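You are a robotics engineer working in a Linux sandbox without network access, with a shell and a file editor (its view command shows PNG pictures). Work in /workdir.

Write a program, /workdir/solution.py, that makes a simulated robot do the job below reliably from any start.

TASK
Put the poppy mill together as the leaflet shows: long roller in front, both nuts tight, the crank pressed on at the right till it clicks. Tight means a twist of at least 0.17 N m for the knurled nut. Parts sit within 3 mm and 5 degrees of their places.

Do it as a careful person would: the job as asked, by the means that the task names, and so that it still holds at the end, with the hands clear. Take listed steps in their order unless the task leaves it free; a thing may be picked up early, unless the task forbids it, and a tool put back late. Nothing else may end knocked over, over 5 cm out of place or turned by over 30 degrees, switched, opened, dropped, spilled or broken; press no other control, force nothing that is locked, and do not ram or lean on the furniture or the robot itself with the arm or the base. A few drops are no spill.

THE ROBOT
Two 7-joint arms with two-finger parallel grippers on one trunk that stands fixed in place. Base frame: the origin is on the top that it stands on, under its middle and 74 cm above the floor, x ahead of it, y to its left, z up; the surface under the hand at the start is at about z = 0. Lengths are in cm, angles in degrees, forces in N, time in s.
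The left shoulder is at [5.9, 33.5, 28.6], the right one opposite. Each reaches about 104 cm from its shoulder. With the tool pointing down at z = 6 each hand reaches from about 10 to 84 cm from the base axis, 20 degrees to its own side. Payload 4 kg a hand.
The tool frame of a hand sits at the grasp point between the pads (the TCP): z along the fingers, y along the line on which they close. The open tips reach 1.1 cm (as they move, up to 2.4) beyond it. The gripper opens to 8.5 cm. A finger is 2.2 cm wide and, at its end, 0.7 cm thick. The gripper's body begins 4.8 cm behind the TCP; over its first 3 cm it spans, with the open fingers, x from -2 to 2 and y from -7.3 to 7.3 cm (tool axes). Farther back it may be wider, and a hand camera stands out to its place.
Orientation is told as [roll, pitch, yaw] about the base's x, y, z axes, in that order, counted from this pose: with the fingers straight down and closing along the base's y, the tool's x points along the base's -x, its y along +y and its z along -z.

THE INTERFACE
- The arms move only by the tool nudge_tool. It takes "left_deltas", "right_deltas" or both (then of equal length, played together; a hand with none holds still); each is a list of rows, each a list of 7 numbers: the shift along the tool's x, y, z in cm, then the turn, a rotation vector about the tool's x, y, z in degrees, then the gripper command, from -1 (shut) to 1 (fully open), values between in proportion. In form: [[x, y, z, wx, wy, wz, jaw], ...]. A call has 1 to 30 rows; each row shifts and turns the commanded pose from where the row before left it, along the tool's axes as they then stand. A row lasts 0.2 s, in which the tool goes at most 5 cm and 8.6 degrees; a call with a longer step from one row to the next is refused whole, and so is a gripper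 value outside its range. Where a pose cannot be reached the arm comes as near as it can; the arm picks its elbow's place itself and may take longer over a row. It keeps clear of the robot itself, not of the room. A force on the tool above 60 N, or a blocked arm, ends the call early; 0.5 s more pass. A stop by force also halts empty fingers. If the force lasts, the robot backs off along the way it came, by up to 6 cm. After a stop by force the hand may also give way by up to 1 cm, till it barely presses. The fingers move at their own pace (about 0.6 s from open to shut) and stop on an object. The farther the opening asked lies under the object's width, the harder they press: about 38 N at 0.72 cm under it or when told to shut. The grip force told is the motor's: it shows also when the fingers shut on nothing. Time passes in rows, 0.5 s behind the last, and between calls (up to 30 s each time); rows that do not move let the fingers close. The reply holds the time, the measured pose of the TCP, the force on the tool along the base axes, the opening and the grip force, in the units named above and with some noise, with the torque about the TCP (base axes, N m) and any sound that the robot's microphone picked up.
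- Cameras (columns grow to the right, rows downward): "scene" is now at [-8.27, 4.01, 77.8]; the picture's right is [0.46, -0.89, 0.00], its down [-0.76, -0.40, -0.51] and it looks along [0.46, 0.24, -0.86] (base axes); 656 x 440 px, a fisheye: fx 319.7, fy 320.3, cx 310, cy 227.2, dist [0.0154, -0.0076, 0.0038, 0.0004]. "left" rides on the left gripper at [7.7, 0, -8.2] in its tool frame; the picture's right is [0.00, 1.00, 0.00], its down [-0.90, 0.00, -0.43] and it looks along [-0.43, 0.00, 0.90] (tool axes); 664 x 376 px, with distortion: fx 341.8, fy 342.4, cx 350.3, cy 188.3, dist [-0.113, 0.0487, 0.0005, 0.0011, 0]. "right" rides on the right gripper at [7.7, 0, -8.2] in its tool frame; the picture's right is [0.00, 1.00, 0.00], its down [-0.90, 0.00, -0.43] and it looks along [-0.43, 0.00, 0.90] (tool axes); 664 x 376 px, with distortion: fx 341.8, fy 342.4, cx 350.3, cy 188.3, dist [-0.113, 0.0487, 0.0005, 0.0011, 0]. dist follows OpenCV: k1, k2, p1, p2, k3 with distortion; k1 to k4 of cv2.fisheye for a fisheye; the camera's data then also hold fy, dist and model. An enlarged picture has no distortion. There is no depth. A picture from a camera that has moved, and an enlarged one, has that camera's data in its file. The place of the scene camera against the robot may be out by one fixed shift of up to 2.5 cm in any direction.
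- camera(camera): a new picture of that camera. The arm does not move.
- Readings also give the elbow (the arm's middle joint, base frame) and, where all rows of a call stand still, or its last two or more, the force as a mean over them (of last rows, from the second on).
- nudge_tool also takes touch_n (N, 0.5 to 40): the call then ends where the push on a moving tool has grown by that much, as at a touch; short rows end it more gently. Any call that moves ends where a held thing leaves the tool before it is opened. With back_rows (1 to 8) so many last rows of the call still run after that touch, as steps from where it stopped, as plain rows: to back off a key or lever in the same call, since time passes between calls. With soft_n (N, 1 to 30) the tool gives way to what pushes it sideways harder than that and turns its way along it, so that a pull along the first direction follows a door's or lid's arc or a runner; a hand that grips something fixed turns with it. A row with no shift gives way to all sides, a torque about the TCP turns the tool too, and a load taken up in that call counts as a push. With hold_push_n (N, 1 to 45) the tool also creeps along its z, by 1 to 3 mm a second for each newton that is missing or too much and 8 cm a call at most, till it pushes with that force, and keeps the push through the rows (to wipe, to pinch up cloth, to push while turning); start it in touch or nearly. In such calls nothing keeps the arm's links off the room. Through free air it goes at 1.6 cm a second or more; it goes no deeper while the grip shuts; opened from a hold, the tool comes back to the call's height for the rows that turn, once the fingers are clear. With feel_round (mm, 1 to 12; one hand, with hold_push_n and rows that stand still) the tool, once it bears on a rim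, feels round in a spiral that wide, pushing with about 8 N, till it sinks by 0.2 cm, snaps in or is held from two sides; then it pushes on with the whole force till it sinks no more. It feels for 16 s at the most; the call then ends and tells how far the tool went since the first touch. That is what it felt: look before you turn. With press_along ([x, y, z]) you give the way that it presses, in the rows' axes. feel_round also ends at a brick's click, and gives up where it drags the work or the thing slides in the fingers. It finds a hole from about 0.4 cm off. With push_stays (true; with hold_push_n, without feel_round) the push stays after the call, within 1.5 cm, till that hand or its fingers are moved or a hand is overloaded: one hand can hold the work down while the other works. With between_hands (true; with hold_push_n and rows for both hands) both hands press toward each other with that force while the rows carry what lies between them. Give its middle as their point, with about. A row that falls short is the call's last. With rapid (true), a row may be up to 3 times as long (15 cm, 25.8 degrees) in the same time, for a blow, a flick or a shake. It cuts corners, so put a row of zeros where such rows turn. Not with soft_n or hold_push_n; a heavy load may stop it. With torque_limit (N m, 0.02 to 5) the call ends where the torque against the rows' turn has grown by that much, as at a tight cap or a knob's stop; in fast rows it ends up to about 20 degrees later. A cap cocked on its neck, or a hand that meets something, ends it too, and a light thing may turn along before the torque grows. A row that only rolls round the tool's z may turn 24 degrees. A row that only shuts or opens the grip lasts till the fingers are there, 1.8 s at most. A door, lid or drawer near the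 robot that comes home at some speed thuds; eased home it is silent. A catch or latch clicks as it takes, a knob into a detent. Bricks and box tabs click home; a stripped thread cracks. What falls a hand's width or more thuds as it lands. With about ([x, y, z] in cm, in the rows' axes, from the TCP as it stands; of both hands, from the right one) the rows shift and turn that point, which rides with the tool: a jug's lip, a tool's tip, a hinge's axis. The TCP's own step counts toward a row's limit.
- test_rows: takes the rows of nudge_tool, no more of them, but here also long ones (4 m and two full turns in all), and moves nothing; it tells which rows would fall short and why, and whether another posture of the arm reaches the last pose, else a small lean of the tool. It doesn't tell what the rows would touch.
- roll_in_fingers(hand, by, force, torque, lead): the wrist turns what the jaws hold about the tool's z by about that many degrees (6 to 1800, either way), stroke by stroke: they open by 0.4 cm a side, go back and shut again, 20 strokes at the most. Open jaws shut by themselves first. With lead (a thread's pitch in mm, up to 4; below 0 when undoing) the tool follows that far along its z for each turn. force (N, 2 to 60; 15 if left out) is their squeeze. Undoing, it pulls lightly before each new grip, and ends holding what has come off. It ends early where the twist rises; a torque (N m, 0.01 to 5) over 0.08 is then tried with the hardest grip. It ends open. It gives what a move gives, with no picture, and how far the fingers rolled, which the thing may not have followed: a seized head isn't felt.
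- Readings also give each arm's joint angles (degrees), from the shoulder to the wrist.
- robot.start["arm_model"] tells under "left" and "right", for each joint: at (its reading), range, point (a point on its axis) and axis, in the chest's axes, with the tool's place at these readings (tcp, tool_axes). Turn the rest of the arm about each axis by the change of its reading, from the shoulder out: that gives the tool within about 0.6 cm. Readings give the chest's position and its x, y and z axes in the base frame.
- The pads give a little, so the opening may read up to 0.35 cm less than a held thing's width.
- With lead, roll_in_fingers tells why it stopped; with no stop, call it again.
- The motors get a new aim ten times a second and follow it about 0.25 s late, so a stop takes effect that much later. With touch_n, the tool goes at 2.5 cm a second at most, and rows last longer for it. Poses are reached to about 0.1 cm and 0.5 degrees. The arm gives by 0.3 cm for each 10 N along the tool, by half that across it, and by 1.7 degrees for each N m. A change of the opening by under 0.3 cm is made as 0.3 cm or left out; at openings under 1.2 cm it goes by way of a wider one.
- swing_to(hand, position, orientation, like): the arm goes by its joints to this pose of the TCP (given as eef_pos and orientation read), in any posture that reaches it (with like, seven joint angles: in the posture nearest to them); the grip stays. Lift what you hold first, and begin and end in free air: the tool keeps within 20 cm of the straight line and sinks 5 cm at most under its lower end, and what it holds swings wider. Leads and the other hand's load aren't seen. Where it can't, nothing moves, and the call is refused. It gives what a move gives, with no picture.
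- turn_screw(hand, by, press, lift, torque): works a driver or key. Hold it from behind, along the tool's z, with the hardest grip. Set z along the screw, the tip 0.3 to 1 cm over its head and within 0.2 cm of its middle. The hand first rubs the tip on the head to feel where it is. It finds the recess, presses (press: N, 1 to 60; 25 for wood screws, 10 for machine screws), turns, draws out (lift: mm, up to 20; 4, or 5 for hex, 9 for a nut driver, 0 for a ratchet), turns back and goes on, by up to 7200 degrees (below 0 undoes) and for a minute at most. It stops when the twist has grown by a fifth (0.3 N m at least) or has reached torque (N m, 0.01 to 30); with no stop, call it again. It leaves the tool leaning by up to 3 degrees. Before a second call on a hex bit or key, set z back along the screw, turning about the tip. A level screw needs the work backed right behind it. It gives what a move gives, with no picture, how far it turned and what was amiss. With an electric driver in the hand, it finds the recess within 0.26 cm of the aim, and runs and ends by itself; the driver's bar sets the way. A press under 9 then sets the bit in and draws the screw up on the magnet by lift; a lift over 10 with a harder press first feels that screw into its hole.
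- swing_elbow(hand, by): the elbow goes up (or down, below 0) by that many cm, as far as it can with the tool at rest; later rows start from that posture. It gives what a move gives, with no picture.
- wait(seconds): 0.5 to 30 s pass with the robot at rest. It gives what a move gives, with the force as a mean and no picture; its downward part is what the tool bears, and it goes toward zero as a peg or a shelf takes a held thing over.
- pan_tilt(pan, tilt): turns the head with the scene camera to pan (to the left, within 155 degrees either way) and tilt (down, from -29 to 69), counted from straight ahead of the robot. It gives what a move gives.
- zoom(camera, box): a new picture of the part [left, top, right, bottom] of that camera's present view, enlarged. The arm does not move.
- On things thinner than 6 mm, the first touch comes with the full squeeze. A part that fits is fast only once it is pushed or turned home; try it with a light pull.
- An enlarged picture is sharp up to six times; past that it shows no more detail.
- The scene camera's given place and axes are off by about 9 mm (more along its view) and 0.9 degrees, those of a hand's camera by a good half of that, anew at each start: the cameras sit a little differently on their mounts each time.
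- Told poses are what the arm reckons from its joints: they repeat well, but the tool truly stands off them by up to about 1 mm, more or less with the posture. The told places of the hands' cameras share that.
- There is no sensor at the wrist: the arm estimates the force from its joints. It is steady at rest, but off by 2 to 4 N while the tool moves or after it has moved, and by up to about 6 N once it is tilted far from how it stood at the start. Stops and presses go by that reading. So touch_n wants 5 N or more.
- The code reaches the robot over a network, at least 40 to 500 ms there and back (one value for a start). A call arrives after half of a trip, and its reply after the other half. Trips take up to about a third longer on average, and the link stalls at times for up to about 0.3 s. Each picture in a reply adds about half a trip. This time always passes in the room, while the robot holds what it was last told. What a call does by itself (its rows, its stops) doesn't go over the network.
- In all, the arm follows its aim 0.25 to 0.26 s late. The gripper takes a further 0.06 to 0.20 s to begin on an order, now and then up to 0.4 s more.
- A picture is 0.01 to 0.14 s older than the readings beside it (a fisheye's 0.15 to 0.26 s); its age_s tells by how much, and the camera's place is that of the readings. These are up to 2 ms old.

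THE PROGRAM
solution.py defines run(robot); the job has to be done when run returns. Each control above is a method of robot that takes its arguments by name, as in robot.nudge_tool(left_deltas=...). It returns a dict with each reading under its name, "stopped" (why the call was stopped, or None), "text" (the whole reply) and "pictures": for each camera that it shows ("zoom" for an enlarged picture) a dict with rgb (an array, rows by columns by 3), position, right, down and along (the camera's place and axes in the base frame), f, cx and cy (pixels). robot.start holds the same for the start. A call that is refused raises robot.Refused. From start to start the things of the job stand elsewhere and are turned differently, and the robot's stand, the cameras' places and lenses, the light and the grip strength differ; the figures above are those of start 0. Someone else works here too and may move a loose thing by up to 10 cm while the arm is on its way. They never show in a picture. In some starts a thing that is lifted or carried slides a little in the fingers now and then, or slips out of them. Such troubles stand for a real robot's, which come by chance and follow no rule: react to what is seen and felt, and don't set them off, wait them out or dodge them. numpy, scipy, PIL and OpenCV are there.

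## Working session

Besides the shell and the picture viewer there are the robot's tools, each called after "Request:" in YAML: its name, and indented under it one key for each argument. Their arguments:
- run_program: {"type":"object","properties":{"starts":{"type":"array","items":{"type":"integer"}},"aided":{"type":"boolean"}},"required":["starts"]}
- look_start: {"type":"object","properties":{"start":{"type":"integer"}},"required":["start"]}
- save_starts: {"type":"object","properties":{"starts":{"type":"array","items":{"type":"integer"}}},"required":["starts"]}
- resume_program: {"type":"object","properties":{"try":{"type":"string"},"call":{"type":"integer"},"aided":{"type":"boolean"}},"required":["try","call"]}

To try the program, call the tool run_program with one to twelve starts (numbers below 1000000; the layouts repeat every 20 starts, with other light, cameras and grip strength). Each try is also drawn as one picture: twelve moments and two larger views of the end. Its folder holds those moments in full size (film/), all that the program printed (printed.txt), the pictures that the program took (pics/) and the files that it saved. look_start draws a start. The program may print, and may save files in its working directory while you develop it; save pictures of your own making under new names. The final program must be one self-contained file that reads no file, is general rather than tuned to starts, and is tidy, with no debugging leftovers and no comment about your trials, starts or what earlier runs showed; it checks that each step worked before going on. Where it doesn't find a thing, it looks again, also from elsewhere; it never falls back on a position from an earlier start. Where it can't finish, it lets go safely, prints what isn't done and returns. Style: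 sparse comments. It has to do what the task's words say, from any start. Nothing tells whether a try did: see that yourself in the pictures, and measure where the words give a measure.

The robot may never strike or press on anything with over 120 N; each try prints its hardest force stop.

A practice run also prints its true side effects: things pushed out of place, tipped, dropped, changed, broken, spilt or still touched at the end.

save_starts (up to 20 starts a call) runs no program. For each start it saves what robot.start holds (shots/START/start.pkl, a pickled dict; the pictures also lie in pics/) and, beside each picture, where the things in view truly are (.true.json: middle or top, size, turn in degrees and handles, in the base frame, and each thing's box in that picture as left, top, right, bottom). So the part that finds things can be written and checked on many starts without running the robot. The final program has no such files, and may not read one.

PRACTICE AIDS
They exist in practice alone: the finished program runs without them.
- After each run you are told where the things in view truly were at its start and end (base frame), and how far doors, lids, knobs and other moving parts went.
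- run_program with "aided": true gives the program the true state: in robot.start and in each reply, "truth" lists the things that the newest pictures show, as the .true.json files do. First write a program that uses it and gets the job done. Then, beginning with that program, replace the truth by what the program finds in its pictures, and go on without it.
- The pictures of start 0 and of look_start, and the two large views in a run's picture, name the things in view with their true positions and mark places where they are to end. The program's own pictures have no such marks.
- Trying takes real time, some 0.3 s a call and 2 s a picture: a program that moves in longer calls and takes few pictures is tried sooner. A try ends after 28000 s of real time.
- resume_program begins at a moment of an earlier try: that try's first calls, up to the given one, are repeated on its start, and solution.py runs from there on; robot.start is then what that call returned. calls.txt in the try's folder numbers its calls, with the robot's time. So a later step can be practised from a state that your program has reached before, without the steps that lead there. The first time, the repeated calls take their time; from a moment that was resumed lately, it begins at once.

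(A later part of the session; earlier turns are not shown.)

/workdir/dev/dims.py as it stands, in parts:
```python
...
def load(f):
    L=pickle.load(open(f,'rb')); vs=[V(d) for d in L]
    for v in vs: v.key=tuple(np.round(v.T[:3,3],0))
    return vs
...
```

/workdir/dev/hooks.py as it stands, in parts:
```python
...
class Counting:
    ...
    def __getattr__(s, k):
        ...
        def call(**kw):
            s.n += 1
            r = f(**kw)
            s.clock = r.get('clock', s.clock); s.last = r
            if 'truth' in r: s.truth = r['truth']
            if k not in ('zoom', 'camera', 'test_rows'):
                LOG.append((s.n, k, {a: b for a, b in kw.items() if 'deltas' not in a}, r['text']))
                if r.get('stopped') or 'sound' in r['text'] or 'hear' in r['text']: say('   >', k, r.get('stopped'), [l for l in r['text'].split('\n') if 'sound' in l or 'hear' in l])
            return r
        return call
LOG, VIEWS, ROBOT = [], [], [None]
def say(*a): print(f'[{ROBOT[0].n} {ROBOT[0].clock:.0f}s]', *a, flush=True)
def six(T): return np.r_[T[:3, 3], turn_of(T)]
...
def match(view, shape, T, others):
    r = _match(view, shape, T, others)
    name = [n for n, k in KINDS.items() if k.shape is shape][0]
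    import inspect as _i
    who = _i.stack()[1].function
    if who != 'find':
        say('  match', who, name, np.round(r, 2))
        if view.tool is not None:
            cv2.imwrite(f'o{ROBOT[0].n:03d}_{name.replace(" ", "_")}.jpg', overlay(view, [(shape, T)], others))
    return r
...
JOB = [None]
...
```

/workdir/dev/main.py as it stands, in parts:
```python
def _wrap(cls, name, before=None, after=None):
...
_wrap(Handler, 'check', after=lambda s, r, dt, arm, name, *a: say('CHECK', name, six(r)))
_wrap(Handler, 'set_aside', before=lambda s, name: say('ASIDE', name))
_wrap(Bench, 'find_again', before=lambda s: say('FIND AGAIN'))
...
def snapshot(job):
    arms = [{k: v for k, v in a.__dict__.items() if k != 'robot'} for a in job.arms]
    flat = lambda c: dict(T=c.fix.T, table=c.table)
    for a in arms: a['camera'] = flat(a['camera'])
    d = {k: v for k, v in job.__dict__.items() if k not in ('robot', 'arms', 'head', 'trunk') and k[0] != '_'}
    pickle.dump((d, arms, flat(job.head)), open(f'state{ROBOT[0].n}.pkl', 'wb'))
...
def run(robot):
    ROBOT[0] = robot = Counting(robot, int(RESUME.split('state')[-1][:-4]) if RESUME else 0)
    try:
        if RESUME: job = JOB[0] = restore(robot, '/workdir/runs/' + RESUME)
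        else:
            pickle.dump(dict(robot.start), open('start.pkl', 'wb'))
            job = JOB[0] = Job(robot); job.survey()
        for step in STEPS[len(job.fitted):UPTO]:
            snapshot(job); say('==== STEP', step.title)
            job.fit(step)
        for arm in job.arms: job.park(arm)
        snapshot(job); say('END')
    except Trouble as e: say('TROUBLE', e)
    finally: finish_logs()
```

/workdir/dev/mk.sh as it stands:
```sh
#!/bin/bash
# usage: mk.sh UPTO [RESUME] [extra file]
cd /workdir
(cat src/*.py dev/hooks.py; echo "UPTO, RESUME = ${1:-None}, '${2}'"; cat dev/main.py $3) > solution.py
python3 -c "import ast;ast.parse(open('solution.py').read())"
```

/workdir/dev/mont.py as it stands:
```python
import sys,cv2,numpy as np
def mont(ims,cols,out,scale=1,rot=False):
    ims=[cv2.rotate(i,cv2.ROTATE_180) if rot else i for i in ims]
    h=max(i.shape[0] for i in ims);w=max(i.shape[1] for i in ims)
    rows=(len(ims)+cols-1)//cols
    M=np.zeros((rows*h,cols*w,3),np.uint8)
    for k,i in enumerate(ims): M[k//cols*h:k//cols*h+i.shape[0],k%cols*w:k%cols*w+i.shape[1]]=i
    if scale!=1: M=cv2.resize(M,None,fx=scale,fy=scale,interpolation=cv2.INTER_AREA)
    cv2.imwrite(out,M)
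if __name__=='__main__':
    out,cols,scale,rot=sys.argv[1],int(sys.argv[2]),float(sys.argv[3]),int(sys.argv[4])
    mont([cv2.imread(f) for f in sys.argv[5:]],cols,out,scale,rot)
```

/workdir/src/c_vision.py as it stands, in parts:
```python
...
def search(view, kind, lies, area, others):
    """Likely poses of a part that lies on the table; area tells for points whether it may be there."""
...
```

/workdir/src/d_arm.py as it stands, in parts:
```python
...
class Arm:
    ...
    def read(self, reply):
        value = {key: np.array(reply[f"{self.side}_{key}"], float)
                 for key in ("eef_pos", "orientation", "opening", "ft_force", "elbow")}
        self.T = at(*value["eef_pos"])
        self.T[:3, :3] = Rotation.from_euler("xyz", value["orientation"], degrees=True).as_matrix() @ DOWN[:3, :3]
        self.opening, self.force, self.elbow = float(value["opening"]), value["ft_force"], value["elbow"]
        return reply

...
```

```bash
cd /workdir; grep -v "travel\|<lambda>" runs/018_start0/printed.txt | cut -c1-170 | head -130
```

```text
[141 0s] ==== STEP left nut
[143 206s] choose nut 2 left w 2.45 open 4.65 pick [41.65 20.85  2.79] tilt 0 roll 75 play 16 put [39.76  5.71 16.74] tilt 0 roll 81 play 45 0.5s
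[148 214s]   match inspect nut [0.7 1. ]
[148 214s]   inspect nut 2 [41.67 20.74  0.03 -0.09  0.03 -2.03] moved [0.12 2.02]
[151 218s]   feel short 0.02 err [-0.01  0.03 -0.03  0.07  0.3  -0.23] F [-3.8  0.1  0.6]
[152 220s]   jaws 0.0 2.48 F [-2.4 -0.2  0.2]
[158 227s]   match sight nut [0.72 1.  ]
[158 227s]   sight hold [-0.03 -0.01  0.1 ] [ 0.37 -1.86  0.03]
[158 227s]   anchor [ 0.07 -0.05 -0.01 -0.    0.01  0.06]
[161 232s]    > nudge_tool stopped in row 15 (left hand): the force on the tool changed by as much as was asked; the commanded pose now lies on the row's line, as far alo
[161 232s]   feel short 0.64 err [ 0.01 -0.04 -0.64  0.36  0.04  0.23] F [-3.6  0.1 -0.3]
[162 242s]   roll 240 0.27 False 240.0 z 16.81
[163 242s]   anchor [ 0.01  0.02 -0.02 -0.    0.    0.01]
[163 242s]   match check nut [0.78 1.  ]
[163 242s] CHECK nut 2 [  0.01   5.69  13.98  -0.13  -1.63 -30.32]
[165 302s]   roll 720 0.27 False 720.0 z 16.6
[166 302s]   anchor [ 0.01  0.   -0.02 -0.    0.   -0.  ]
[166 302s]   match check nut [0.79 1.  ]
[166 302s] CHECK nut 2 [  0.04   5.69  13.75  -0.31  -1.96 -30.06]
[168 360s]   roll 720 0.27 False 720.0 z 16.42
[169 360s]   anchor [-0.    0.01 -0.03 -0.    0.    0.01]
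[169 360s]   match check nut [0.8 1. ]
[169 360s] CHECK nut 2 [  0.04   5.69  13.54  -0.16  -1.67 -29.94]
[171 414s]    > roll_in_fingers the twist at the wrist rose to the torque asked for []
[171 414s]   roll 583 0.27 True 488.0 z 16.31
[172 414s]   anchor [-0.02 -0.03 -0.04 -0.   -0.01  0.02]
[172 414s]   match check nut [0.75 1.  ]
[172 414s] CHECK nut 2 [  0.     5.69  13.46   0.26   0.55 -30.07]
[174 429s]    > roll_in_fingers the twist at the wrist rose to the torque asked for []
[174 429s]   roll 120 0.27 True 67.0 z 16.29
[175 429s]   anchor [-0.02 -0.01 -0.01 -0.   -0.    0.02]
[175 429s]   match check nut [0.8 1. ]
[175 429s] CHECK nut 2 [  0.     5.68  13.44   0.17  -1.19 -29.68]
[176 431s] ==== STEP right nut
[178 433s] choose nut 1 left w 2.45 open 4.65 pick [43.41 27.61  2.79] tilt 0 roll 82 play 16 put [39.75 -5.69 16.74] tilt 0 roll 86 play 53 0.3s
[182 441s]   match inspect nut [0.73 1.  ]
[182 441s]   inspect nut 1 [43.4  27.49  0.03 -0.09  0.03  2.28] moved [0.13 2.77]
[185 446s]   feel short 0.03 err [-0.04  0.07 -0.03 -0.03  0.29  0.28] F [-2.   0.2 -0.5]
[186 447s]   jaws 0.0 2.44 F [-1.8  0.  -0.6]
[192 456s]   match sight nut [0.8  0.86]
[192 456s]   sight hold [0.02 0.01 0.07] [ 0.17 -2.1   0.06]
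[192 456s]   anchor [ 0.04 -0.05 -0.    0.01  0.    0.  ]
[195 461s]    > nudge_tool stopped in row 16 (left hand): the force on the tool changed by as much as was asked; the commanded pose now lies on the row's line, as far alo
[195 461s]   feel short 0.61 err [ 0.06 -0.03 -0.6  -0.34 -0.11  0.2 ] F [-1.9  0.1  0.2]
[196 471s]   roll 240 0.27 False 240.0 z 16.77
[197 471s]   anchor [ 0.03  0.   -0.02 -0.    0.01 -0.01]
[197 471s]   match check nut [0.78 1.  ]
[197 471s] CHECK nut 1 [  0.02  -5.69  13.99   0.43  -1.29 -45.99]
[199 531s]   roll 720 0.27 False 720.0 z 16.67
[200 531s]   anchor [ 0.    0.01 -0.03 -0.    0.01 -0.02]
[200 531s]   match check nut [0.78 1.  ]
[200 531s] CHECK nut 1 [  0.03  -5.69  13.77   0.11  -1.45 -46.8 ]
[202 590s]   roll 720 0.27 False 720.0 z 16.42
[203 590s]   anchor [ 0.02  0.01 -0.02 -0.    0.01 -0.01]
[203 590s]   match check nut [0.81 1.  ]
[203 590s] CHECK nut 1 [  0.04  -5.7   13.56   0.27  -1.64 -47.29]
[205 643s]    > roll_in_fingers the twist at the wrist rose to the torque asked for []
[205 643s]   roll 649 0.27 True 476.0 z 16.28
[206 643s]   anchor [-0.    0.01 -0.06  0.01 -0.01 -0.  ]
[206 643s]   match check nut [0.63 1.  ]
[206 643s] CHECK nut 1 [  0.    -5.71  13.43   0.82  -0.07 -47.02]
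[208 660s]    > roll_in_fingers the twist at the wrist rose to the torque asked for []
[208 660s]   roll 120 0.27 True 67.0 z 16.21
[209 660s]   anchor [ 0.01 -0.   -0.01 -0.03 -0.   -0.08]
[209 660s]   match check nut [0.81 1.  ]
[209 660s] CHECK nut 1 [  0.03  -5.72  13.45   0.27  -1.52 -45.88]
[210 662s] ==== STEP crank
[212 664s] choose crank left w 2.2 open 4.4 pick [ 25.01 -25.93   2.76] tilt 1 roll 274 play 41 put [37.89 -9.14 11.22] tilt 0 roll 217 play 46 0.2s
[215 666s]   match inspect crank [0.69 1.  ]
[215 666s]   inspect crank [ 26.76 -25.52   0.98  75.18 -57.16 -58.81] moved [0.11 0.57]
[218 670s]   feel short -0.0 err [ 0.04 -0.04  0.    0.05  0.36 -0.04] F [-2.8 -1.1 -0.8]
[219 672s]   jaws 0.0 2.16 F [-2.8 -0.8 -0.7]
[225 678s]   match sight crank [0.64 0.72]
[225 678s]   sight hold [-0.13  0.01  0.02] [-0.82  0.22 -0.14]
[225 678s]   anchor [ 0.03  0.01 -0.01  0.    0.   -0.01]
[228 686s]    > nudge_tool stopped in row 30 (left hand): the force on the tool changed by as much as was asked; the commanded pose now lies on the row's line, as far alo
[228 686s]   feel short 0.39 err [ 0.39  0.01 -0.   -0.12 -0.18 -0.1 ] F [-1.4 -2.2 -1. ]
[230 692s]    > nudge_tool None ['heard: snap']
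[230 692s] PRESS True {'hold_push_n': 18, 'press_along': [-0.9999578426515837, 0.007435199161346945, -0.00538801754093845]} [-1.91 -7.31  9.67 89.18 -0.53 -0.1 ]
[231 694s]   jaws 2.8600000000000003 2.88 F [-2.4 -2.7  0.5]
[234 701s]   anchor [-0.01 -0.01 -0.04 -0.   -0.01 -0.04]
[234 701s]   match check crank [0.1 1. ]
[234 701s]   match check crank [0.09 1.  ]
[234 701s]   match check crank [0.08 1.  ]
[234 701s]   match check crank [0.09 1.  ]
[234 701s]   match check crank [0.1 1. ]
[234 701s]   match check crank [0.1 1. ]
[234 701s]   match check crank [0.14 1.  ]
[234 701s]   match check crank [0.26 1.  ]
[234 701s]   match check crank [0.38 1.  ]
[234 701s]   match check crank [0.68 1.  ]
[234 701s]   match check crank [0.28 1.  ]
[234 701s]   match check crank [0.13 1.  ]
[234 701s]   match check crank [0.1 1. ]
[234 701s]   match check crank [0.08 1.  ]
[234 701s]   match check crank [0.07 1.  ]
[234 701s]   match check crank [0.05 1.  ]
[234 701s]   match check crank [0.06 1.  ]
[234 701s]   match check crank [0.06 1.  ]
[234 701s]   match check crank [0.06 1.  ]
[234 701s] CHECK crank [ -1.87  -7.32   9.55  69.19  69.33 -69.56]
[234 701s] ==== STEP hopper
[236 704s] choose hopper left w 7.8 open 8.5 pick [60.52  8.18  7.56] tilt 0 roll 145 play 47 put [39.76  0.01 19.1 ] tilt 0 roll 136 play 52 0.0s
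[239 708s]   match inspect hopper [0.8 1. ]
[239 708s]   inspect hopper [  60.56    8.15   -0.02   -0.1     0.16 -168.81] moved [0.05 0.35]
[242 712s]   feel short 0.06 err [ 0.01 -0.   -0.06  0.08  0.06 -0.21] F [-3.  -0.5  0.8]
[243 714s]   jaws 0.0 7.77 F [-3.2 -1.   0.6]
[249 722s]   match sight hopper [0.71 0.95]
[249 722s]   sight hold [-0.   -0.    0.08] [ 0.07 -0.13  0.25]
[249 722s]   anchor [-0.02 -0.03 -0.02  0.   -0.    0.04]
[252 727s]    > nudge_tool stopped in row 12 (left hand): the force on the tool changed by as much as was asked; the commanded pose now lies on the row's line, as far alo
[252 727s]   feel short 0.73 err [ 0.12  0.05 -0.73 -0.23  0.07 -0.07] F [-1.6  0.4 -1. ]
[256 729s]   match sight hopper [0.71 0.95]
[256 729s]   sight hold [-0.01  0.    0.  ] [-0.02 -0.14  0.01]
[256 729s]   anchor [-0.   -0.03 -0.01  0.    0.   -0.  ]
[259 733s]   feel short 0.12 err [-0.04 -0.05 -0.12  0.25 -0.07 -0.11] F [-2.3  1.1  0.6]
[260 734s]   jaws 8.5 8.53 F [-2.1  0.   1.2]
[262 736s]   anchor [-0.02 -0.03 -0.01  0.   -0.02  0.04]
[262 736s]   match check hopper [0.78 1.  ]
[262 736s] CHECK hopper [  -0.01    0.04   11.59    0.04    0.37 -179.88]
[262 736s] ==== STEP cover
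[264 738s] choose cover right w 2.2 open 4.4 pick [ 35.43 -21.45   4.05] tilt 0 roll 222 play 11 put [39.74  0.   23.3 ] tilt 0 roll 164 play 47 0.0s
[269 747s]   match inspect cover [0.85 1.  ]
[269 747s]   inspect cover [ 35.53 -21.44   0.01   0.16   0.07  99.36] moved [0.1  0.16]
[272 751s]   feel short 0.07 err [-0.04 -0.04 -0.07  0.31 -0.24 -0.03] F [ 1.5 -1.3  1. ]
[273 752s]   jaws 0.0 0.0 F [ 1.4 -1.3  0.9]
[274 754s]   jaws 4.4 4.43 F [ 1.4 -1.2  0.9]
cover: the fingers didn't close on the cover
[277 758s] choose cover right w 2.2 open 4.4 pick [ 35.54 -21.44   4.06] tilt 0 roll 162 play 11 put [39.74  0.   23.3 ] tilt 0 roll 104 play 47 0.0s
[280 761s]   match inspect cover [0.05 0.98]
```

```bash
cd /workdir; python3 - <<'EOF'
p='dev/hooks.py'; s=open(p).read()
s=s.replace("""def say(*a): print(f'[{ROBOT[0].n} {ROBOT[0].clock:.0f}s]', *a, flush=True)""",
"""import builtins
def say(*a):
    with open('say.txt', 'a') as f: builtins.print(f'[{ROBOT[0].n} {ROBOT[0].clock:.0f}s]', *a, file=f)
def print(*a):
    say('PRINT', *a); builtins.print(f'[{ROBOT[0].n}]', *a, flush=True)""")
s=s.replace("""                if r.get('stopped') or 'sound' in r['text'] or 'hear' in r['text']: say('   >', k, r.get('stopped'), [l for l in r['text'].split('\\n') if 'sound' in l or 'hear' in l])""",
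"""                st = r.get('stopped') or ''
                if st and 'as much as was asked' not in st and 'torque asked' not in st or r.get('heard'): say('   >', k, st[:110], r.get('heard'))""")
s=s.replace("""        say('  match', who, name, np.round(r, 2))
        if view.tool is not None:""","""        if name == 'crank' and who == 'check' and r[0] < 0.4: return r
        say('  match', who, name, np.round(r, 2))
        if view.tool is not None:""")
open(p,'w').write(s)
p='dev/main.py'; s=open(p).read()
s=s.replace("snapshot(job); say('END')","snapshot(job); print('END')").replace("except Trouble as e: say('TROUBLE', e)","except Trouble as e: print('TROUBLE', e); snapshot(JOB[0])")
s=s.replace("_wrap(Handler, 'set_aside', before=lambda s, name: say('ASIDE', name))","_wrap(Handler, 'set_aside', before=lambda s, name: print('ASIDE', name))\n_wrap(Job, 'attempt', before=lambda s, step: snapshot(s))\n_wrap(Job, 'slide_in', after=lambda s, r, dt, arm, t: r or print('caught', arm.held))")
open(p,'w').write(s)
EOF
dev/mk.sh None
```

```text
(no output)
```

Request:
run_program:
  starts: [1,2,3,4,5,6]

```text
start 1: the program ran to its end; ended at 605 s after 762 calls; force stops 0; side effects: none; picture: runs/019_start1/film.png
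truly, at the start (base frame, cm): meal scuttle middle [19.9, 7.7, 2.5], turned -93.0 degrees; long roller middle [23.6, -25.0, 2.8], turned -34.0 degrees; short roller middle [18.4, -19.8, 2.8], turned -34.0 degrees; axle keeper middle [19.2, -3.9, 1.6], turned -144.0 degrees; axle keeper middle [35.3, 17.9, 1.6], turned 17.0 degrees; seed hopper middle [47.7, 14.7, 4.3], turned -142.0 degrees; hopper cover middle [39.6, -23.4, 1.8], turned 20.0 degrees; knurled nut middle [29.5, 25.3, 0.8], turned 92.0 degrees; knurled nut middle [46.3, 29.4, 0.8], turned -122.0 degrees; mill crank middle [16.7, -41.9, 1.1], turned -123.0 degrees; roller rest middle [21.4, -21.8, 1.6], turned -124.0 degrees
truly, at the end (base frame, cm): meal scuttle middle [38.3, -5.0, 3.7], turned -90.0 degrees; long roller middle [38.0, -3.6, 9.6], turned -180.0 degrees; short roller middle [41.7, -5.0, 9.6], turned 0.0 degrees; axle keeper middle [39.9, -10.8, 11.8], turned -90.0 degrees; axle keeper middle [39.8, 0.6, 11.8], turned 90.0 degrees; seed hopper middle [47.7, 14.7, 4.3], turned -142.0 degrees; hopper cover middle [39.6, -23.4, 1.8], turned 20.0 degrees; knurled nut middle [29.5, 25.3, 0.8], turned 92.0 degrees; knurled nut middle [46.3, 29.4, 0.8], turned -122.0 degrees; mill crank middle [16.7, -41.9, 1.1], turned -123.0 degrees; leaflet middle [65.4, -31.0, 13.3], turned -90.0 degrees; roller rest middle [21.4, -21.8, 1.6], turned -124.0 degrees
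[62] caught scuttle
[90] long roller: the long roller slipped out of the fingers
[108] long roller: the long roller isn't where it was
[267] left nut: the right arm was held up: out of reach
[762] TROUBLE the left nut can't be fitted

start 2: the program ran to its end; ended at 712 s after 511 calls; force stops 0; side effects: none; picture: runs/019_start2/film.png
truly, at the start (base frame, cm): meal scuttle middle [52.5, 17.1, 2.5], turned -13.0 degrees; long roller middle [42.2, -23.6, 2.8], turned -14.0 degrees; short roller middle [35.5, -20.6, 2.8], turned -14.0 degrees; axle keeper middle [27.4, 4.1, 1.6], turned -153.0 degrees; axle keeper middle [39.6, 18.1, 1.6], turned -115.0 degrees; seed hopper middle [57.7, -0.2, 4.3], turned -59.0 degrees; hopper cover middle [42.3, -39.2, 1.8], turned 88.0 degrees; knurled nut middle [35.5, 5.7, 0.8], turned -95.0 degrees; knurled nut middle [32.3, 21.5, 0.8], turned -176.0 degrees; mill crank middle [21.6, -28.1, 2.9], turned -164.0 degrees; roller rest middle [39.1, -21.4, 1.6], turned -104.0 degrees; leaflet middle [64.1, -41.6, 13.3], turned -93.0 degrees
truly, at the end (base frame, cm): meal scuttle middle [38.3, -4.9, 3.7], turned -90.0 degrees; long roller middle [41.7, -6.4, 9.6], turned 180.0 degrees; short roller middle [37.9, -5.1, 9.6], turned -180.0 degrees; axle keeper middle [39.8, 0.6, 11.8], turned -90.0 degrees; axle keeper middle [39.8, -10.7, 11.8], turned -90.0 degrees; seed hopper middle [57.7, -0.2, 4.3], turned -59.0 degrees; hopper cover middle [42.3, -39.2, 1.8], turned 88.0 degrees; knurled nut middle [42.1, 15.8, 1.2], turned 120.0 degrees; knurled nut middle [39.8, 0.7, 14.7], turned 167.0 degrees; mill crank middle [21.6, -28.1, 2.9], turned -164.0 degrees; roller rest middle [39.0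, -21.4, 1.6], turned -104.0 degrees
[52] scuttle: the left arm finds no clear way
[72] scuttle: the scuttle slipped out of the fingers
[117] long roller: the right arm finds no clear way
[150] long roller: the long roller sits 0.3 cm and 1 degrees off its place
[172] long roller: the long roller sits 0.3 cm and 2 degrees off its place
[191] long roller: the long roller sits 0.3 cm and 1 degrees off its place
[210] long roller: the long roller sits 0.3 cm and 1 degrees off its place
[229] long roller: the long roller sits 0.3 cm and 1 degrees off its place
[340] left nut: the nut 1 isn't to be seen where it was put
[352] ASIDE nut 2
[387] left nut: the left arm was held up: out of reach
[390] left nut: the left arm was held up: out of reach
[413] left nut: the left arm was held up: out of reach
[416] left nut: the left arm was held up: out of reach
[439] left nut: the left arm was held up: out of reach
[442] left nut: the left arm was held up: out of reach
[465] left nut: the nut 2 slipped out of the fingers
[482] ASIDE nut 2
[505] ASIDE nut 2
[511] TROUBLE the left nut can't be fitted

start 3: the program ran to its end; ended at 828 s after 389 calls; force stops 0; side effects: none; picture: runs/019_start3/film.png
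truly, at the start (base frame, cm): meal scuttle middle [18.9, -5.6, 2.5], turned -53.0 degrees; long roller middle [34.8, -23.6, 2.8], turned 8.0 degrees; short roller middle [27.5, -23.2, 2.8], turned 8.0 degrees; axle keeper middle [12.1, 6.9, 1.6], turned 78.0 degrees; axle keeper middle [34.2, 18.4, 1.6], turned 27.0 degrees; seed hopper middle [61.2, 0.8, 4.3], turned 79.0 degrees; hopper cover middle [48.0, -30.3, 1.8], turned 100.0 degrees; knurled nut middle [47.7, 13.4, 0.8], turned -140.0 degrees; knurled nut middle [32.7, 29.0, 0.8], turned 40.0 degrees; mill crank middle [36.0, -43.5, 2.9], turned -164.0 degrees; roller rest middle [31.1, -22.7, 1.6], turned -82.0 degrees; leaflet middle [66.6, -32.1, 13.3], turned -91.0 degrees
truly, at the end (base frame, cm): meal scuttle middle [38.3, -4.9, 3.7], turned -90.0 degrees; long roller middle [37.9, -6.4, 9.6], turned 0.0 degrees; short roller middle [41.6, -5.0, 9.6], turned 0.0 degrees; axle keeper middle [39.8, -10.7, 11.8], turned 90.0 degrees; axle keeper middle [39.8, 0.6, 11.8], turned 90.0 degrees; seed hopper middle [61.2, 0.8, 4.3], turned 79.0 degrees; hopper cover middle [48.0, -30.3, 1.8], turned 100.0 degrees; knurled nut middle [39.8, 0.7, 14.2], turned -175.0 degrees; knurled nut middle [39.8, -10.7, 14.2], turned 10.0 degrees; mill crank middle [36.0, -43.5, 2.9], turned -164.0 degrees
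[223] right nut: the nut 2 isn't to be seen where it was put
[235] ASIDE nut 2
[239] right nut: the nut 2 isn't where it was
[250] ASIDE nut 2
[254] right nut: the nut 2 isn't where it was
[265] ASIDE nut 2
[269] right nut: the nut 2 isn't where it was
[280] ASIDE nut 2
[284] right nut: the nut 2 isn't where it was
[295] ASIDE nut 2
[299] right nut: the nut 2 isn't where it was
[310] ASIDE nut 2
[314] right nut: the nut 2 isn't where it was
[325] ASIDE nut 2
[329] right nut: the nut 2 isn't where it was
[340] ASIDE nut 2
[344] right nut: the nut 2 isn't where it was
[355] ASIDE nut 2
[359] right nut: the nut 2 isn't where it was
[370] ASIDE nut 2
[374] right nut: the nut 2 isn't where it was
[385] ASIDE nut 2
[389] right nut: the nut 2 isn't where it was
[389] TROUBLE the right nut can't be fitted

start 4: the program ran to its end; ended at 394 s after 296 calls; force stops 0; side effects: none; picture: runs/019_start4/film.png
truly, at the start (base frame, cm): meal scuttle middle [27.1, 11.8, 2.5], turned 172.0 degrees; long roller middle [44.2, -33.3, 2.8], turned -8.0 degrees; short roller middle [37.3, -30.9, 2.8], turned -8.0 degrees; axle keeper middle [49.0, 14.9, 1.6], turned -113.0 degrees; axle keeper middle [10.3, 9.4, 1.6], turned 53.0 degrees; seed hopper middle [58.0, -2.4, 4.3], turned -161.0 degrees; hopper cover middle [18.0, -8.0, 1.8], turned 154.0 degrees; knurled nut middle [42.4, 8.5, 0.8], turned -64.0 degrees; knurled nut middle [29.9, 30.9, 0.8], turned -33.0 degrees; mill crank middle [20.6, -33.3, 2.9], turned 154.0 degrees; roller rest middle [40.9, -31.4, 1.6], turned -98.0 degrees; leaflet middle [64.8, -33.2, 13.3], turned -91.0 degrees
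truly, at the end (base frame, cm): meal scuttle middle [38.3, -10.0, 3.7], turned -91.0 degrees; long roller middle [37.9, -11.4, 9.6], turned 0.0 degrees; short roller middle [37.2, -30.9, 2.8], turned -8.0 degrees; axle keeper middle [49.0, 14.9, 1.6], turned -113.0 degrees; axle keeper middle [10.3, 9.4, 1.6], turned 53.0 degrees; seed hopper middle [58.0, -2.4, 4.3], turned -161.0 degrees; hopper cover middle [18.0, -8.0, 1.8], turned 154.0 degrees; knurled nut middle [42.4, 8.5, 0.8], turned -64.0 degrees; knurled nut middle [29.9, 30.9, 0.8], turned -33.0 degrees; mill crank middle [20.6, -33.3, 2.9], turned 154.0 degrees; roller rest middle [40.8, -31.4, 1.6], turned -98.0 degrees; leaflet middle [64.8, -33.2, 13.3], turned -91.0 degrees
[87] long roller: the long roller sits 0.3 cm and 1 degrees off its place
[106] long roller: the long roller sits 0.3 cm and 1 degrees off its place
[125] long roller: the long roller sits 0.4 cm and 2 degrees off its place
[144] long roller: the long roller sits 0.4 cm and 1 degrees off its place
[163] long roller: the long roller sits 0.4 cm and 1 degrees off its place
[182] long roller: the long roller sits 0.3 cm and 1 degrees off its place
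[201] long roller: the long roller sits 0.4 cm and 2 degrees off its place
[220] long roller: the long roller sits 0.4 cm and 2 degrees off its place
[239] long roller: the long roller sits 0.3 cm and 1 degrees off its place
[258] long roller: the long roller sits 0.4 cm and 2 degrees off its place
[277] long roller: the long roller sits 0.5 cm and 2 degrees off its place
[296] long roller: the long roller sits 0.3 cm and 1 degrees off its place
[296] TROUBLE the long roller can't be fitted

start 5: the program ran to its end; ended at 294 s after 240 calls; force stops 0; side effects: none; picture: runs/019_start5/film.png
truly, at the start (base frame, cm): meal scuttle middle [17.1, 17.6, 2.5], turned -153.0 degrees; long roller middle [17.1, -21.4, 2.8], turned -24.0 degrees; short roller middle [11.1, -17.2, 2.8], turned -24.0 degrees; axle keeper middle [17.2, 4.8, 1.6], turned -118.0 degrees; axle keeper middle [45.9, 31.7, 1.6], turned -124.0 degrees; seed hopper middle [51.8, 0.3, 4.3], turned -151.0 degrees; hopper cover middle [36.4, -27.4, 1.8], turned 109.0 degrees; knurled nut middle [32.4, 21.0, 0.8], turned 55.0 degrees; knurled nut middle [37.7, 20.4, 0.8], turned -114.0 degrees; mill crank middle [22.8, -36.4, 1.1], turned 0.0 degrees; leaflet middle [60.7, -35.0, 13.3], turned -90.0 degrees; roller rest middle [14.5, -18.7, 1.6], turned -114.0 degrees
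truly, at the end (base frame, cm): meal scuttle middle [38.3, -54.0, 2.5], turned 90.0 degrees; long roller middle [17.1, -21.4, 2.8], turned -24.0 degrees; short roller middle [11.1, -17.2, 2.8], turned -24.0 degrees; axle keeper middle [17.2, 4.8, 1.6], turned -118.0 degrees; axle keeper middle [45.9, 31.7, 1.6], turned -124.0 degrees; seed hopper middle [51.8, 0.3, 4.3], turned -151.0 degrees; hopper cover middle [36.4, -27.4, 1.8], turned 109.0 degrees; knurled nut middle [32.4, 21.0, 0.8], turned 55.0 degrees; knurled nut middle [37.7, 20.4, 0.8], turned -114.0 degrees; mill crank middle [22.8, -36.4, 1.1], turned 0.0 degrees; leaflet middle [60.7, -35.0, 13.3], turned -90.0 degrees; roller rest middle [14.5, -18.7, 1.6], turned -114.0 degrees
[50] scuttle: the fingers didn't close on the scuttle
[59] ASIDE scuttle
[80] ASIDE scuttle
[98] ASIDE scuttle
[116] ASIDE scuttle
[134] ASIDE scuttle
[152] ASIDE scuttle
[170] ASIDE scuttle
[188] ASIDE scuttle
[206] ASIDE scuttle
[224] ASIDE scuttle
[240] TROUBLE the scuttle can't be fitted

start 6: the program ran to its end; ended at 162 s after 79 calls; force stops 0; side effects: none; picture: runs/019_start6/film.png
truly, at the start (base frame, cm): meal scuttle middle [22.7, -9.9, 2.5], turned 119.0 degrees; long roller middle [31.7, -33.6, 2.8], turned 23.0 degrees; short roller middle [24.5, -35.2, 2.8], turned 23.0 degrees; axle keeper middle [48.3, -6.2, 1.6], turned 174.0 degrees; axle keeper middle [22.2, 3.1, 1.6], turned -74.0 degrees; seed hopper middle [53.8, 13.0, 4.3], turned 164.0 degrees; hopper cover middle [46.7, -26.9, 1.8], turned -112.0 degrees; knurled nut middle [42.7, 11.9, 0.8], turned -104.0 degrees; knurled nut middle [39.2, 20.3, 0.8], turned -93.0 degrees; mill crank middle [44.7, -42.1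, 1.1], turned 142.0 degrees; roller rest middle [27.9, -33.7, 1.6], turned -67.0 degrees
truly, at the end (base frame, cm): meal scuttle middle [24.5, -4.8, 2.5], turned 118.0 degrees; long roller middle [31.7, -33.6, 2.8], turned 23.0 degrees; short roller middle [24.5, -35.2, 2.8], turned 23.0 degrees; axle keeper middle [48.3, -6.2, 1.6], turned 174.0 degrees; axle keeper middle [22.2, 3.1, 1.6], turned -74.0 degrees; seed hopper middle [53.8, 13.0, 4.3], turned 164.0 degrees; hopper cover middle [46.7, -26.9, 1.8], turned -112.0 degrees; knurled nut middle [42.7, 11.9, 0.8], turned -104.0 degrees; knurled nut middle [39.2, 20.3, 0.8], turned -93.0 degrees; mill crank middle [44.7, -42.1, 1.1], turned 142.0 degrees; roller rest middle [27.9, -33.7, 1.6], turned -67.0 degrees
[42] ASIDE scuttle
[52] scuttle: the fingers didn't close on the scuttle
[55] ASIDE scuttle
[61] ASIDE scuttle
[61] scuttle: neither hand can get hold of the scuttle
[63] ASIDE scuttle
[63] scuttle: neither hand can get hold of the scuttle
[65] ASIDE scuttle
[65] scuttle: neither hand can get hold of the scuttle
[67] ASIDE scuttle
[67] scuttle: neither hand can get hold of the scuttle
[69] ASIDE scuttle
[69] scuttle: neither hand can get hold of the scuttle
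[71] ASIDE scuttle
[71] scuttle: neither hand can get hold of the scuttle
[73] ASIDE scuttle
[73] scuttle: neither hand can get hold of the scuttle
[75] ASIDE scuttle
[75] scuttle: neither hand can get hold of the scuttle
[77] ASIDE scuttle
[77] scuttle: neither hand can get hold of the scuttle
[79] ASIDE scuttle
[79] scuttle: neither hand can get hold of the scuttle
[79] TROUBLE the scuttle can't be fitted
```

```bash
cd /workdir; grep -v "travel\|<lambda>" runs/019_start1/say.txt | cut -c1-190 | awk -F'[][ ]' '$2>=54 && $2<=150' | head -70; echo ......; grep -v "<lambda>" runs/019_start1/say.txt | cut -c1-190 | awk -F'[][ ]' '$2>=250 && $2<=320' | head -30
```

```text
[58 99s]   match sight scuttle [0.78 0.79]
[58 99s]   sight hold [ 0.03 -0.04 -0.01] [-0.28  0.24 -0.21]
[58 99s]   anchor [ 0.06  0.04  0.02 -0.    0.01 -0.01]
[61 107s]   feel short 0.06 err [-0.07 -0.06  0.07 -0.09 -0.06  0.21] F [ 1.   0.4 -1.4]
[62 110s]   feel short 0.35 err [ 0.02 -0.02 -0.35 -0.09  0.44  0.21] F [0.5 0.7 1.1]
[62 110s] PRINT caught scuttle
[67 116s]   match sight scuttle [0.79 0.83]
[67 116s]   sight hold [-0.01  0.    0.61] [-0.08 -0.16  0.03]
[67 116s]   anchor [ 0.04  0.03  0.02 -0.    0.01 -0.01]
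[70 125s]   feel short 0.04 err [-0.03 -0.04  0.05  0.04  0.08  0.14] F [ 0.   0.4 -0.6]
[71 127s]   feel short -0.05 err [-0.02 -0.01  0.05  0.04  0.18  0.14] F [0.  0.6 0.3]
[72 129s]   feel short 0.14 err [-0.04 -0.13  0.05  0.34  0.08 -0.46] F [-3.2  1.7  0.2]
[73 130s]   feel short 0.15 err [-0.06 -0.16 -0.08  0.24  0.08 -0.16] F [-5.7  2.4  1.5]
[74 132s]   jaws 2.48 2.48 F [-0.3  2.2  0.5]
[76 134s]   anchor [ 0.03  0.   -0.02 -0.02 -0.01  0.02]
[76 134s]   match check scuttle [0.72 0.55]
[76 134s] CHECK scuttle [-0.38 -0.06  1.22  1.54 -1.06 -0.4 ]
[76 134s] ==== STEP long roller
[78 137s] choose long roller left w 3.6 open 5.800000000000001 pick [ 24.45 -23.83   4.28] tilt 0 roll 231 play 47 put [38.02 -5.03 11.07] tilt 0 roll 220 play 42 0.0s
[85 153s]   match inspect long roller [0.83 0.93]
[85 153s]   inspect long roller [ 24.33 -23.81   2.76   0.01  -0.   -34.07] moved [0.12 1.06]
[88 158s]   feel short 0.0 err [-0.01 -0.02 -0.    0.3  -0.19  0.23] F [-1.2 -0.6 -0.9]
[89 160s]   jaws 0.0 3.56 F [-0.1  0.  -0.9]
[90 162s]    > nudge_tool stopped in row 5 (left hand): the held thing left the tool; the commanded pose is now the measured one None
[90 162s] PRINT long roller: the long roller slipped out of the fingers
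[93 166s] FIND AGAIN
[103 174s]   match find_again body [0.84 0.93]
[103 174s]   match find_again leaflet [0.65 0.97]
[103 174s]   match find_again short roller [0.75 0.94]
[103 174s]   match find_again rest [0.62 0.95]
[103 174s]   match find_again cover [0.8 1. ]
[103 174s]   match find_again nut [0.9 1. ]
[103 174s]   match find_again nut [0.84 1.  ]
[103 174s]   match find_again keeper [0.95 1.  ]
[103 174s]   match find_again keeper [0.83 1.  ]
[103 174s]   match find_again hopper [0.85 1.  ]
[103 174s]   match find_again crank [0.71 0.33]
[103 174s]   match find_again scuttle [0.79 0.86]
[103 174s]   find scene long roller 0.6 [ 23.97 -25.64   1.79  -0.     0.   -33.27]
[103 174s] choose long roller left w 3.6 open 5.800000000000001 pick [ 23.97 -25.64   3.28] tilt 0 roll 230 play 44 put [38.02 -5.03 11.07] tilt 0 roll 220 play 42 0.0s
[107 186s]   match inspect long roller [0.42 0.88]
[108 186s]   find left long roller 0.0 None
[108 186s] PRINT long roller: the long roller isn't where it was
[110 189s] FIND AGAIN
[120 198s]   match find_again body [0.85 0.93]
[120 198s]   match find_again leaflet [0.65 0.97]
[120 198s]   match find_again short roller [0.75 0.94]
[120 198s]   match find_again rest [0.62 0.95]
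[120 198s]   match find_again cover [0.81 1.  ]
[120 198s]   match find_again nut [0.89 1.  ]
[120 198s]   match find_again nut [0.84 1.  ]
[120 198s]   match find_again keeper [0.95 1.  ]
[120 198s]   match find_again keeper [0.83 1.  ]
[120 198s]   match find_again hopper [0.83 1.  ]
[120 198s]   match find_again crank [0.71 0.33]
[120 198s]   match find_again scuttle [0.78 0.86]
[120 198s]   find scene long roller 0.11 [ -4.93 -64.05   1.79   0.     0.    56.66]
[123 207s]   find right long roller 0.0 None
[128 218s]   find left long roller 0.19 [  46.05   -1.81    2.78    0.     -0.   -178.02]
[133 225s]   find right long roller 0.24 [ 26.91 -75.56   2.78   0.     0.    -3.97]
[138 231s]   find left long roller 0.0 None
[143 239s]   find right long roller 0.28 [ 76.15 -21.12   1.79  -0.    -0.   176.42]
[146 245s]   find right long roller 0.08 [ 15.11 -71.6    1.79   0.    -0.   -72.83]
[149 251s]   find right long roller 0.0 None
......
[253 415s]   travel left True [ 39.87 -10.73  17.87] err [-0.01  0.01 -0.06 -0.1   0.1   0.23] elbow off 5 0.1s
[254 415s]   match sight keeper [0.54 0.9 ]
[254 415s]   match sight keeper [0.7 0.9]
[254 415s]   sight hold [-0.1  0.   0.1] [0.07 0.47 0.01]
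[254 415s]   anchor [-0.02 -0.01 -0.02 -0.   -0.   -0.02]
[257 419s]   feel short 0.07 err [-0.01  0.02 -0.06 -0.02 -0.04  0.23] F [0.4 1.3 2.8]
[258 420s]   jaws 4.41 4.36 F [ 0.3 -1.6  0.7]
[260 422s]   anchor [-0.02  0.01 -0.05 -0.02  0.01 -0.05]
[260 422s]   match check keeper [0.85 0.97]
[260 422s] CHECK keeper 2 [  0.09  -5.74  10.18  -0.26  -0.17 179.8 ]
[260 422s] ==== STEP left nut
[262 425s] choose nut 2 right w 2.45 open 4.65 pick [29.58 25.34  2.79] tilt 0 roll 174 play 37 put [39.89  0.67 16.74] tilt 0 roll 180 play 49 0.2s
[264 431s]   travel left True [31.38 44.84 41.05] err [-0.07 -0.02 -0.09  0.2   0.1  -0.2 ] elbow off 1 0.0s
[267 438s] PRINT left nut: the right arm was held up: out of reach
[269 440s] choose nut 2 right w 2.45 open 4.65 pick [29.58 25.34  2.79] tilt 0 roll 174 play 37 put [39.89  0.67 16.74] tilt 0 roll 180 play 49 0.2s
[312 440s]   travel right False [29.58 25.34 10.79] err [-22.37  27.68  -9.16  -0.03   0.42  36.37] elbow off 26 1.9s
[314 456s] choose nut 2 right w 2.45 open 4.65 pick [29.58 25.34  2.79] tilt 0 roll 174 play 37 put [39.89  0.67 16.74] tilt 0 roll 180 play 49 0.2s
```

```bash
cd /workdir; grep "find.*long roller\|inspect long\|CHECK long" runs/019_start1/say.txt | cut -c1-150 | tail -8; grep -A22 "^--- 26[67] " runs/019_start1/log.txt | grep "^---\|right_\|short\|stop" | cut -c1-220;  python3 dev/mont.py /tmp/m.png 2 1 0 runs/019_start1/o107_long_roller.jpg runs/019_start1/o085_long_roller.jpg $(ls runs/019_start1/o1[5-9]*long_roller.jpg | tail -4); ls runs/019_start1/o1[5-9]*long_roller.jpg
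```

```text
[159 267s]   find left long roller 0.0 None
[162 272s]   find left long roller 0.16 [32.74 66.44  1.78  0.    0.   89.75]
[167 281s]   find right long roller 0.0 None
[170 287s]   find right long roller 0.19 [  -4.84  -62.91    1.79    0.     -0.   -172.29]
[173 294s]   find right long roller 0.62 [ 24.38 -23.76   2.79  -0.    -0.   144.56]
[179 308s]   match inspect long roller [0.76 0.95]
[179 308s]   inspect long roller [ 24.43 -23.79   2.8   -0.01  -0.01 145.82] moved [0.06 1.27]
[195 332s] CHECK long roller [-1.84 -0.1   9.76 -0.98  1.01 -0.15]
--- 266 nudge_tool {}
right_eef_pos: [51.36, -17.1, 23.52]
right_orientation: [0.2, 0.0, -157.4]
right_ft_force: [-0.6, 0.6, -1.5]
right_moment: [0.21, 0.02, 0.04]
right_opening: 4.68
right_finger_force: 0.1
right_joint angles: [159.5, -41.9, 111.2, 86.7, 39.6, 78.7, -28.6]
right_elbow: [32.4, -41.39, 60.29]
--- 267 nudge_tool {}
right_eef_pos: [49.86, -3.89, 19.94]
right_orientation: [-0.2, 0.4, -142.7]
right_ft_force: [-0.2, -0.6, -0.4]
right_moment: [0.3, 0.04, 0.08]
right_opening: 4.68
right_finger_force: 0.1
right_joint angles: [175.5, -60.8, 93.6, 81.1, 60.8, 90.8, -38.6]
right_elbow: [42.4, -34.71, 49.59]
right hand out of reach, approached as far as the arm can: row 5 (row 5: joint 1 at its end (1 is at the shoulder); short by 3.4 cm and 4.0 degrees)
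runs/019_start1/o162_find_long_roller.jpg
runs/019_start1/o170_find_long_roller.jpg
runs/019_start1/o173_find_long_roller.jpg
runs/019_start1/o179_long_roller.jpg
runs/019_start1/o189_long_roller.jpg
runs/019_start1/o195_long_roller.jpg
```

View /tmp/m.png

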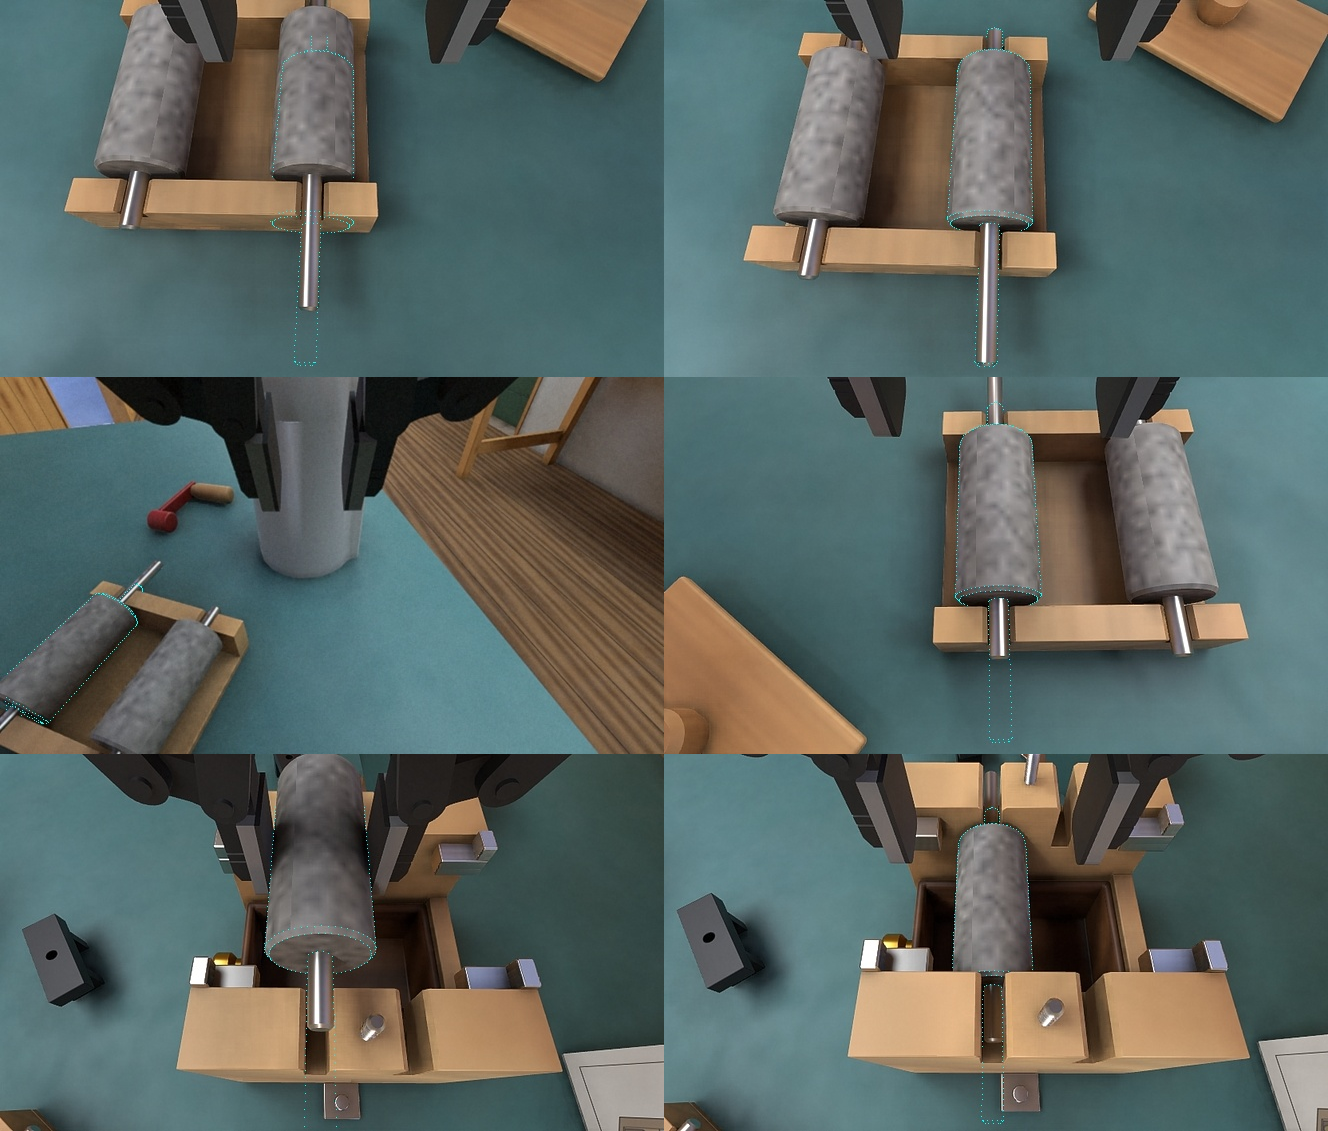

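```bash
cd /workdir; cat > dev/joints.py <<'EOF'
import sys,re
run,side,a,b=sys.argv[1],sys.argv[2],int(sys.argv[3]),int(sys.argv[4])
last=None
for blk in open(f'/workdir/runs/{run}/log.txt').read().split('--- ')[1:]:
    n=int(blk.split()[0]); 
    j=re.search(side+r'_joint angles: (.*)',blk); p=re.search(side+r'_eef_pos: (.*)',blk); o=re.search(side+r'_orientation: (.*)',blk)
    if not j or not a<=n<=b: continue
    q=[round(v) for v in eval(j[1])]
    if last is None or max(abs(x-y) for x,y in zip(q,last))>6: print(n,[round(v) for v in eval(p[1])],[round(v) for v in eval(o[1])],q,[l[:150] for l in blk.split('\n') if 'reach' in l or 'short' in l]); last=q
EOF
python3 dev/joints.py 019_start1 right 0 270; python3 - <<'EOF'
import pickle
s=pickle.load(open('/workdir/runs/019_start1/start.pkl','rb'))
print(s['arm_model']['right'])
EOF
```

```text
2 [35, -13, 39] [0, 0, 0] [11, 7, -27, 85, 3, 88, 142] []
4 [31, -16, 47] [0, 0, -36] [10, 0, -24, 77, 0, 104, 110] []
14 [26, -53, 41] [0, 0, -115] [-27, -5, 16, 92, 1, 93, 108] []
30 [36, -4, 25] [0, 0, -15] [25, 20, -25, 95, 10, 67, 112] []
33 [39, -1, 25] [0, 0, -75] [35, 24, -13, 88, 5, 69, 56] []
36 [44, -4, 25] [0, 0, -166] [42, 25, 7, 85, -3, 70, -20] []
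39 [42, -9, 25] [0, 0, 120] [52, 20, 25, 93, -9, 68, -85] []
42 [19, -50, 22] [0, 0, 60] [10, -15, 51, 131, 13, 59, -87] []
47 [15, 8, 14] [0, 0, -93] [76, 26, -2, 106, 1, 48, 8] []
51 [15, 8, 6] [0, 0, -93] [76, 35, -1, 110, 1, 35, 9] []
55 [15, 8, 12] [0, 0, -93] [76, 28, -2, 108, 1, 44, 9] []
56 [21, -5, 12] [0, 0, -90] [60, 18, -3, 126, 2, 35, 26] []
61 [32, -5, 11] [0, 0, -90] [46, 26, -1, 114, 1, 40, 42] []
64 [21, -5, 11] [0, 0, -90] [59, 20, -4, 126, 2, 35, 26] []
70 [32, -5, 12] [0, 0, -90] [45, 25, -2, 114, 0, 41, 43] []
75 [34, -5, 16] [0, 0, -90] [43, 22, -3, 108, 1, 50, 44] []
80 [26, -53, 41] [0, 0, 180] [-7, -7, 33, 93, 4, 93, 40] []
122 [53, 1, 20] [0, 0, -105] [38, 42, 6, 64, -4, 74, 42] []
125 [26, -53, 41] [0, 0, 174] [-8, -7, 32, 93, 4, 93, 35] []
132 [27, -54, 20] [0, 0, 180] [-13, 8, 36, 122, -5, 52, 52] []
135 [26, -53, 41] [0, 0, 179] [-9, -7, 31, 93, 4, 93, 40] []
142 [52, -7, 20] [0, 0, -105] [33, 34, 6, 79, -4, 67, 48] []
145 [15, -51, 20] [0, 0, 150] [-16, -10, 42, 136, 8, 52, 23] []
148 [62, -60, 20] [0, 0, 45] [-6, 53, 50, 54, -38, 86, -90] []
152 [48, -19, 24] [0, 0, 90] [50, 26, 48, 93, -20, 70, -88] []
153 [48, -19, 20] [0, 0, 90] [49, 28, 46, 98, -23, 63, -86] []
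156 [26, -53, 41] [0, 0, 27] [32, -15, 59, 93, 13, 95, -126] []
166 [15, -1, 20] [0, 0, 150] [87, 12, 14, 116, -3, 53, -102] []
169 [8, -51, 20] [0, 0, 90] [0, -29, 58, 138, 28, 61, -50] []
172 [9, -19, 17] [0, -20, -105] [97, 7, 23, 134, -2, 60, 3] []
175 [26, -53, 41] [-1, 0, 134] [43, -22, 61, 93, 18, 97, -27] []
266 [51, -17, 24] [0, 0, -157] [160, -42, 111, 87, 40, 79, -29] []
267 [50, -4, 20] [0, 0, -143] [176, -61, 94, 81, 61, 91, -39] ['right hand out of reach, approached as far as the arm can: row 5 (row 5: joint 1 at its end (1 is at the shoulder); short by 3.4 cm and 4.0 degrees)']
{'at': [11.09, 7.28, -27.23, 85.14, 3.44, 88.28, 141.77], 'range': [[-175.0, 175.0], [-126.0, 126.0], [-175.0, 175.0], [2.0, 145.0], [-175.0, 175.0], [-117.0, 117.0], [-175.0, 175.0]], 'point': [[6.0, -33.0, -12.83], [6.1, -33.53, 0.0], [8.84, -33.64, 20.87], [11.07, -32.63, 41.78], [27.04, -19.23, 41.23], [35.35, -12.67, 40.93], [35.38, -12.67, 24.18]], 'axis': [[0.0, 0.0, 1.0], [-0.1924, 0.9813, 0.0], [-0.1244, -0.0244, -0.9919], [-0.6164, 0.7853, 0.058], [-0.7853, -0.6185, 0.0282], [-0.6188, 0.7856, -0.0021], [-0.0026, 0.0006, 1.0]], 'slides': [False, False, False, False, False, False, False], 'tcp': [35.42, -12.67, 9.98], 'tool_axes': [[-1.0, 0.0001, -0.0026], [0.0001, 1.0, -0.0006], [0.0026, -0.0006, -1.0]]}
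```

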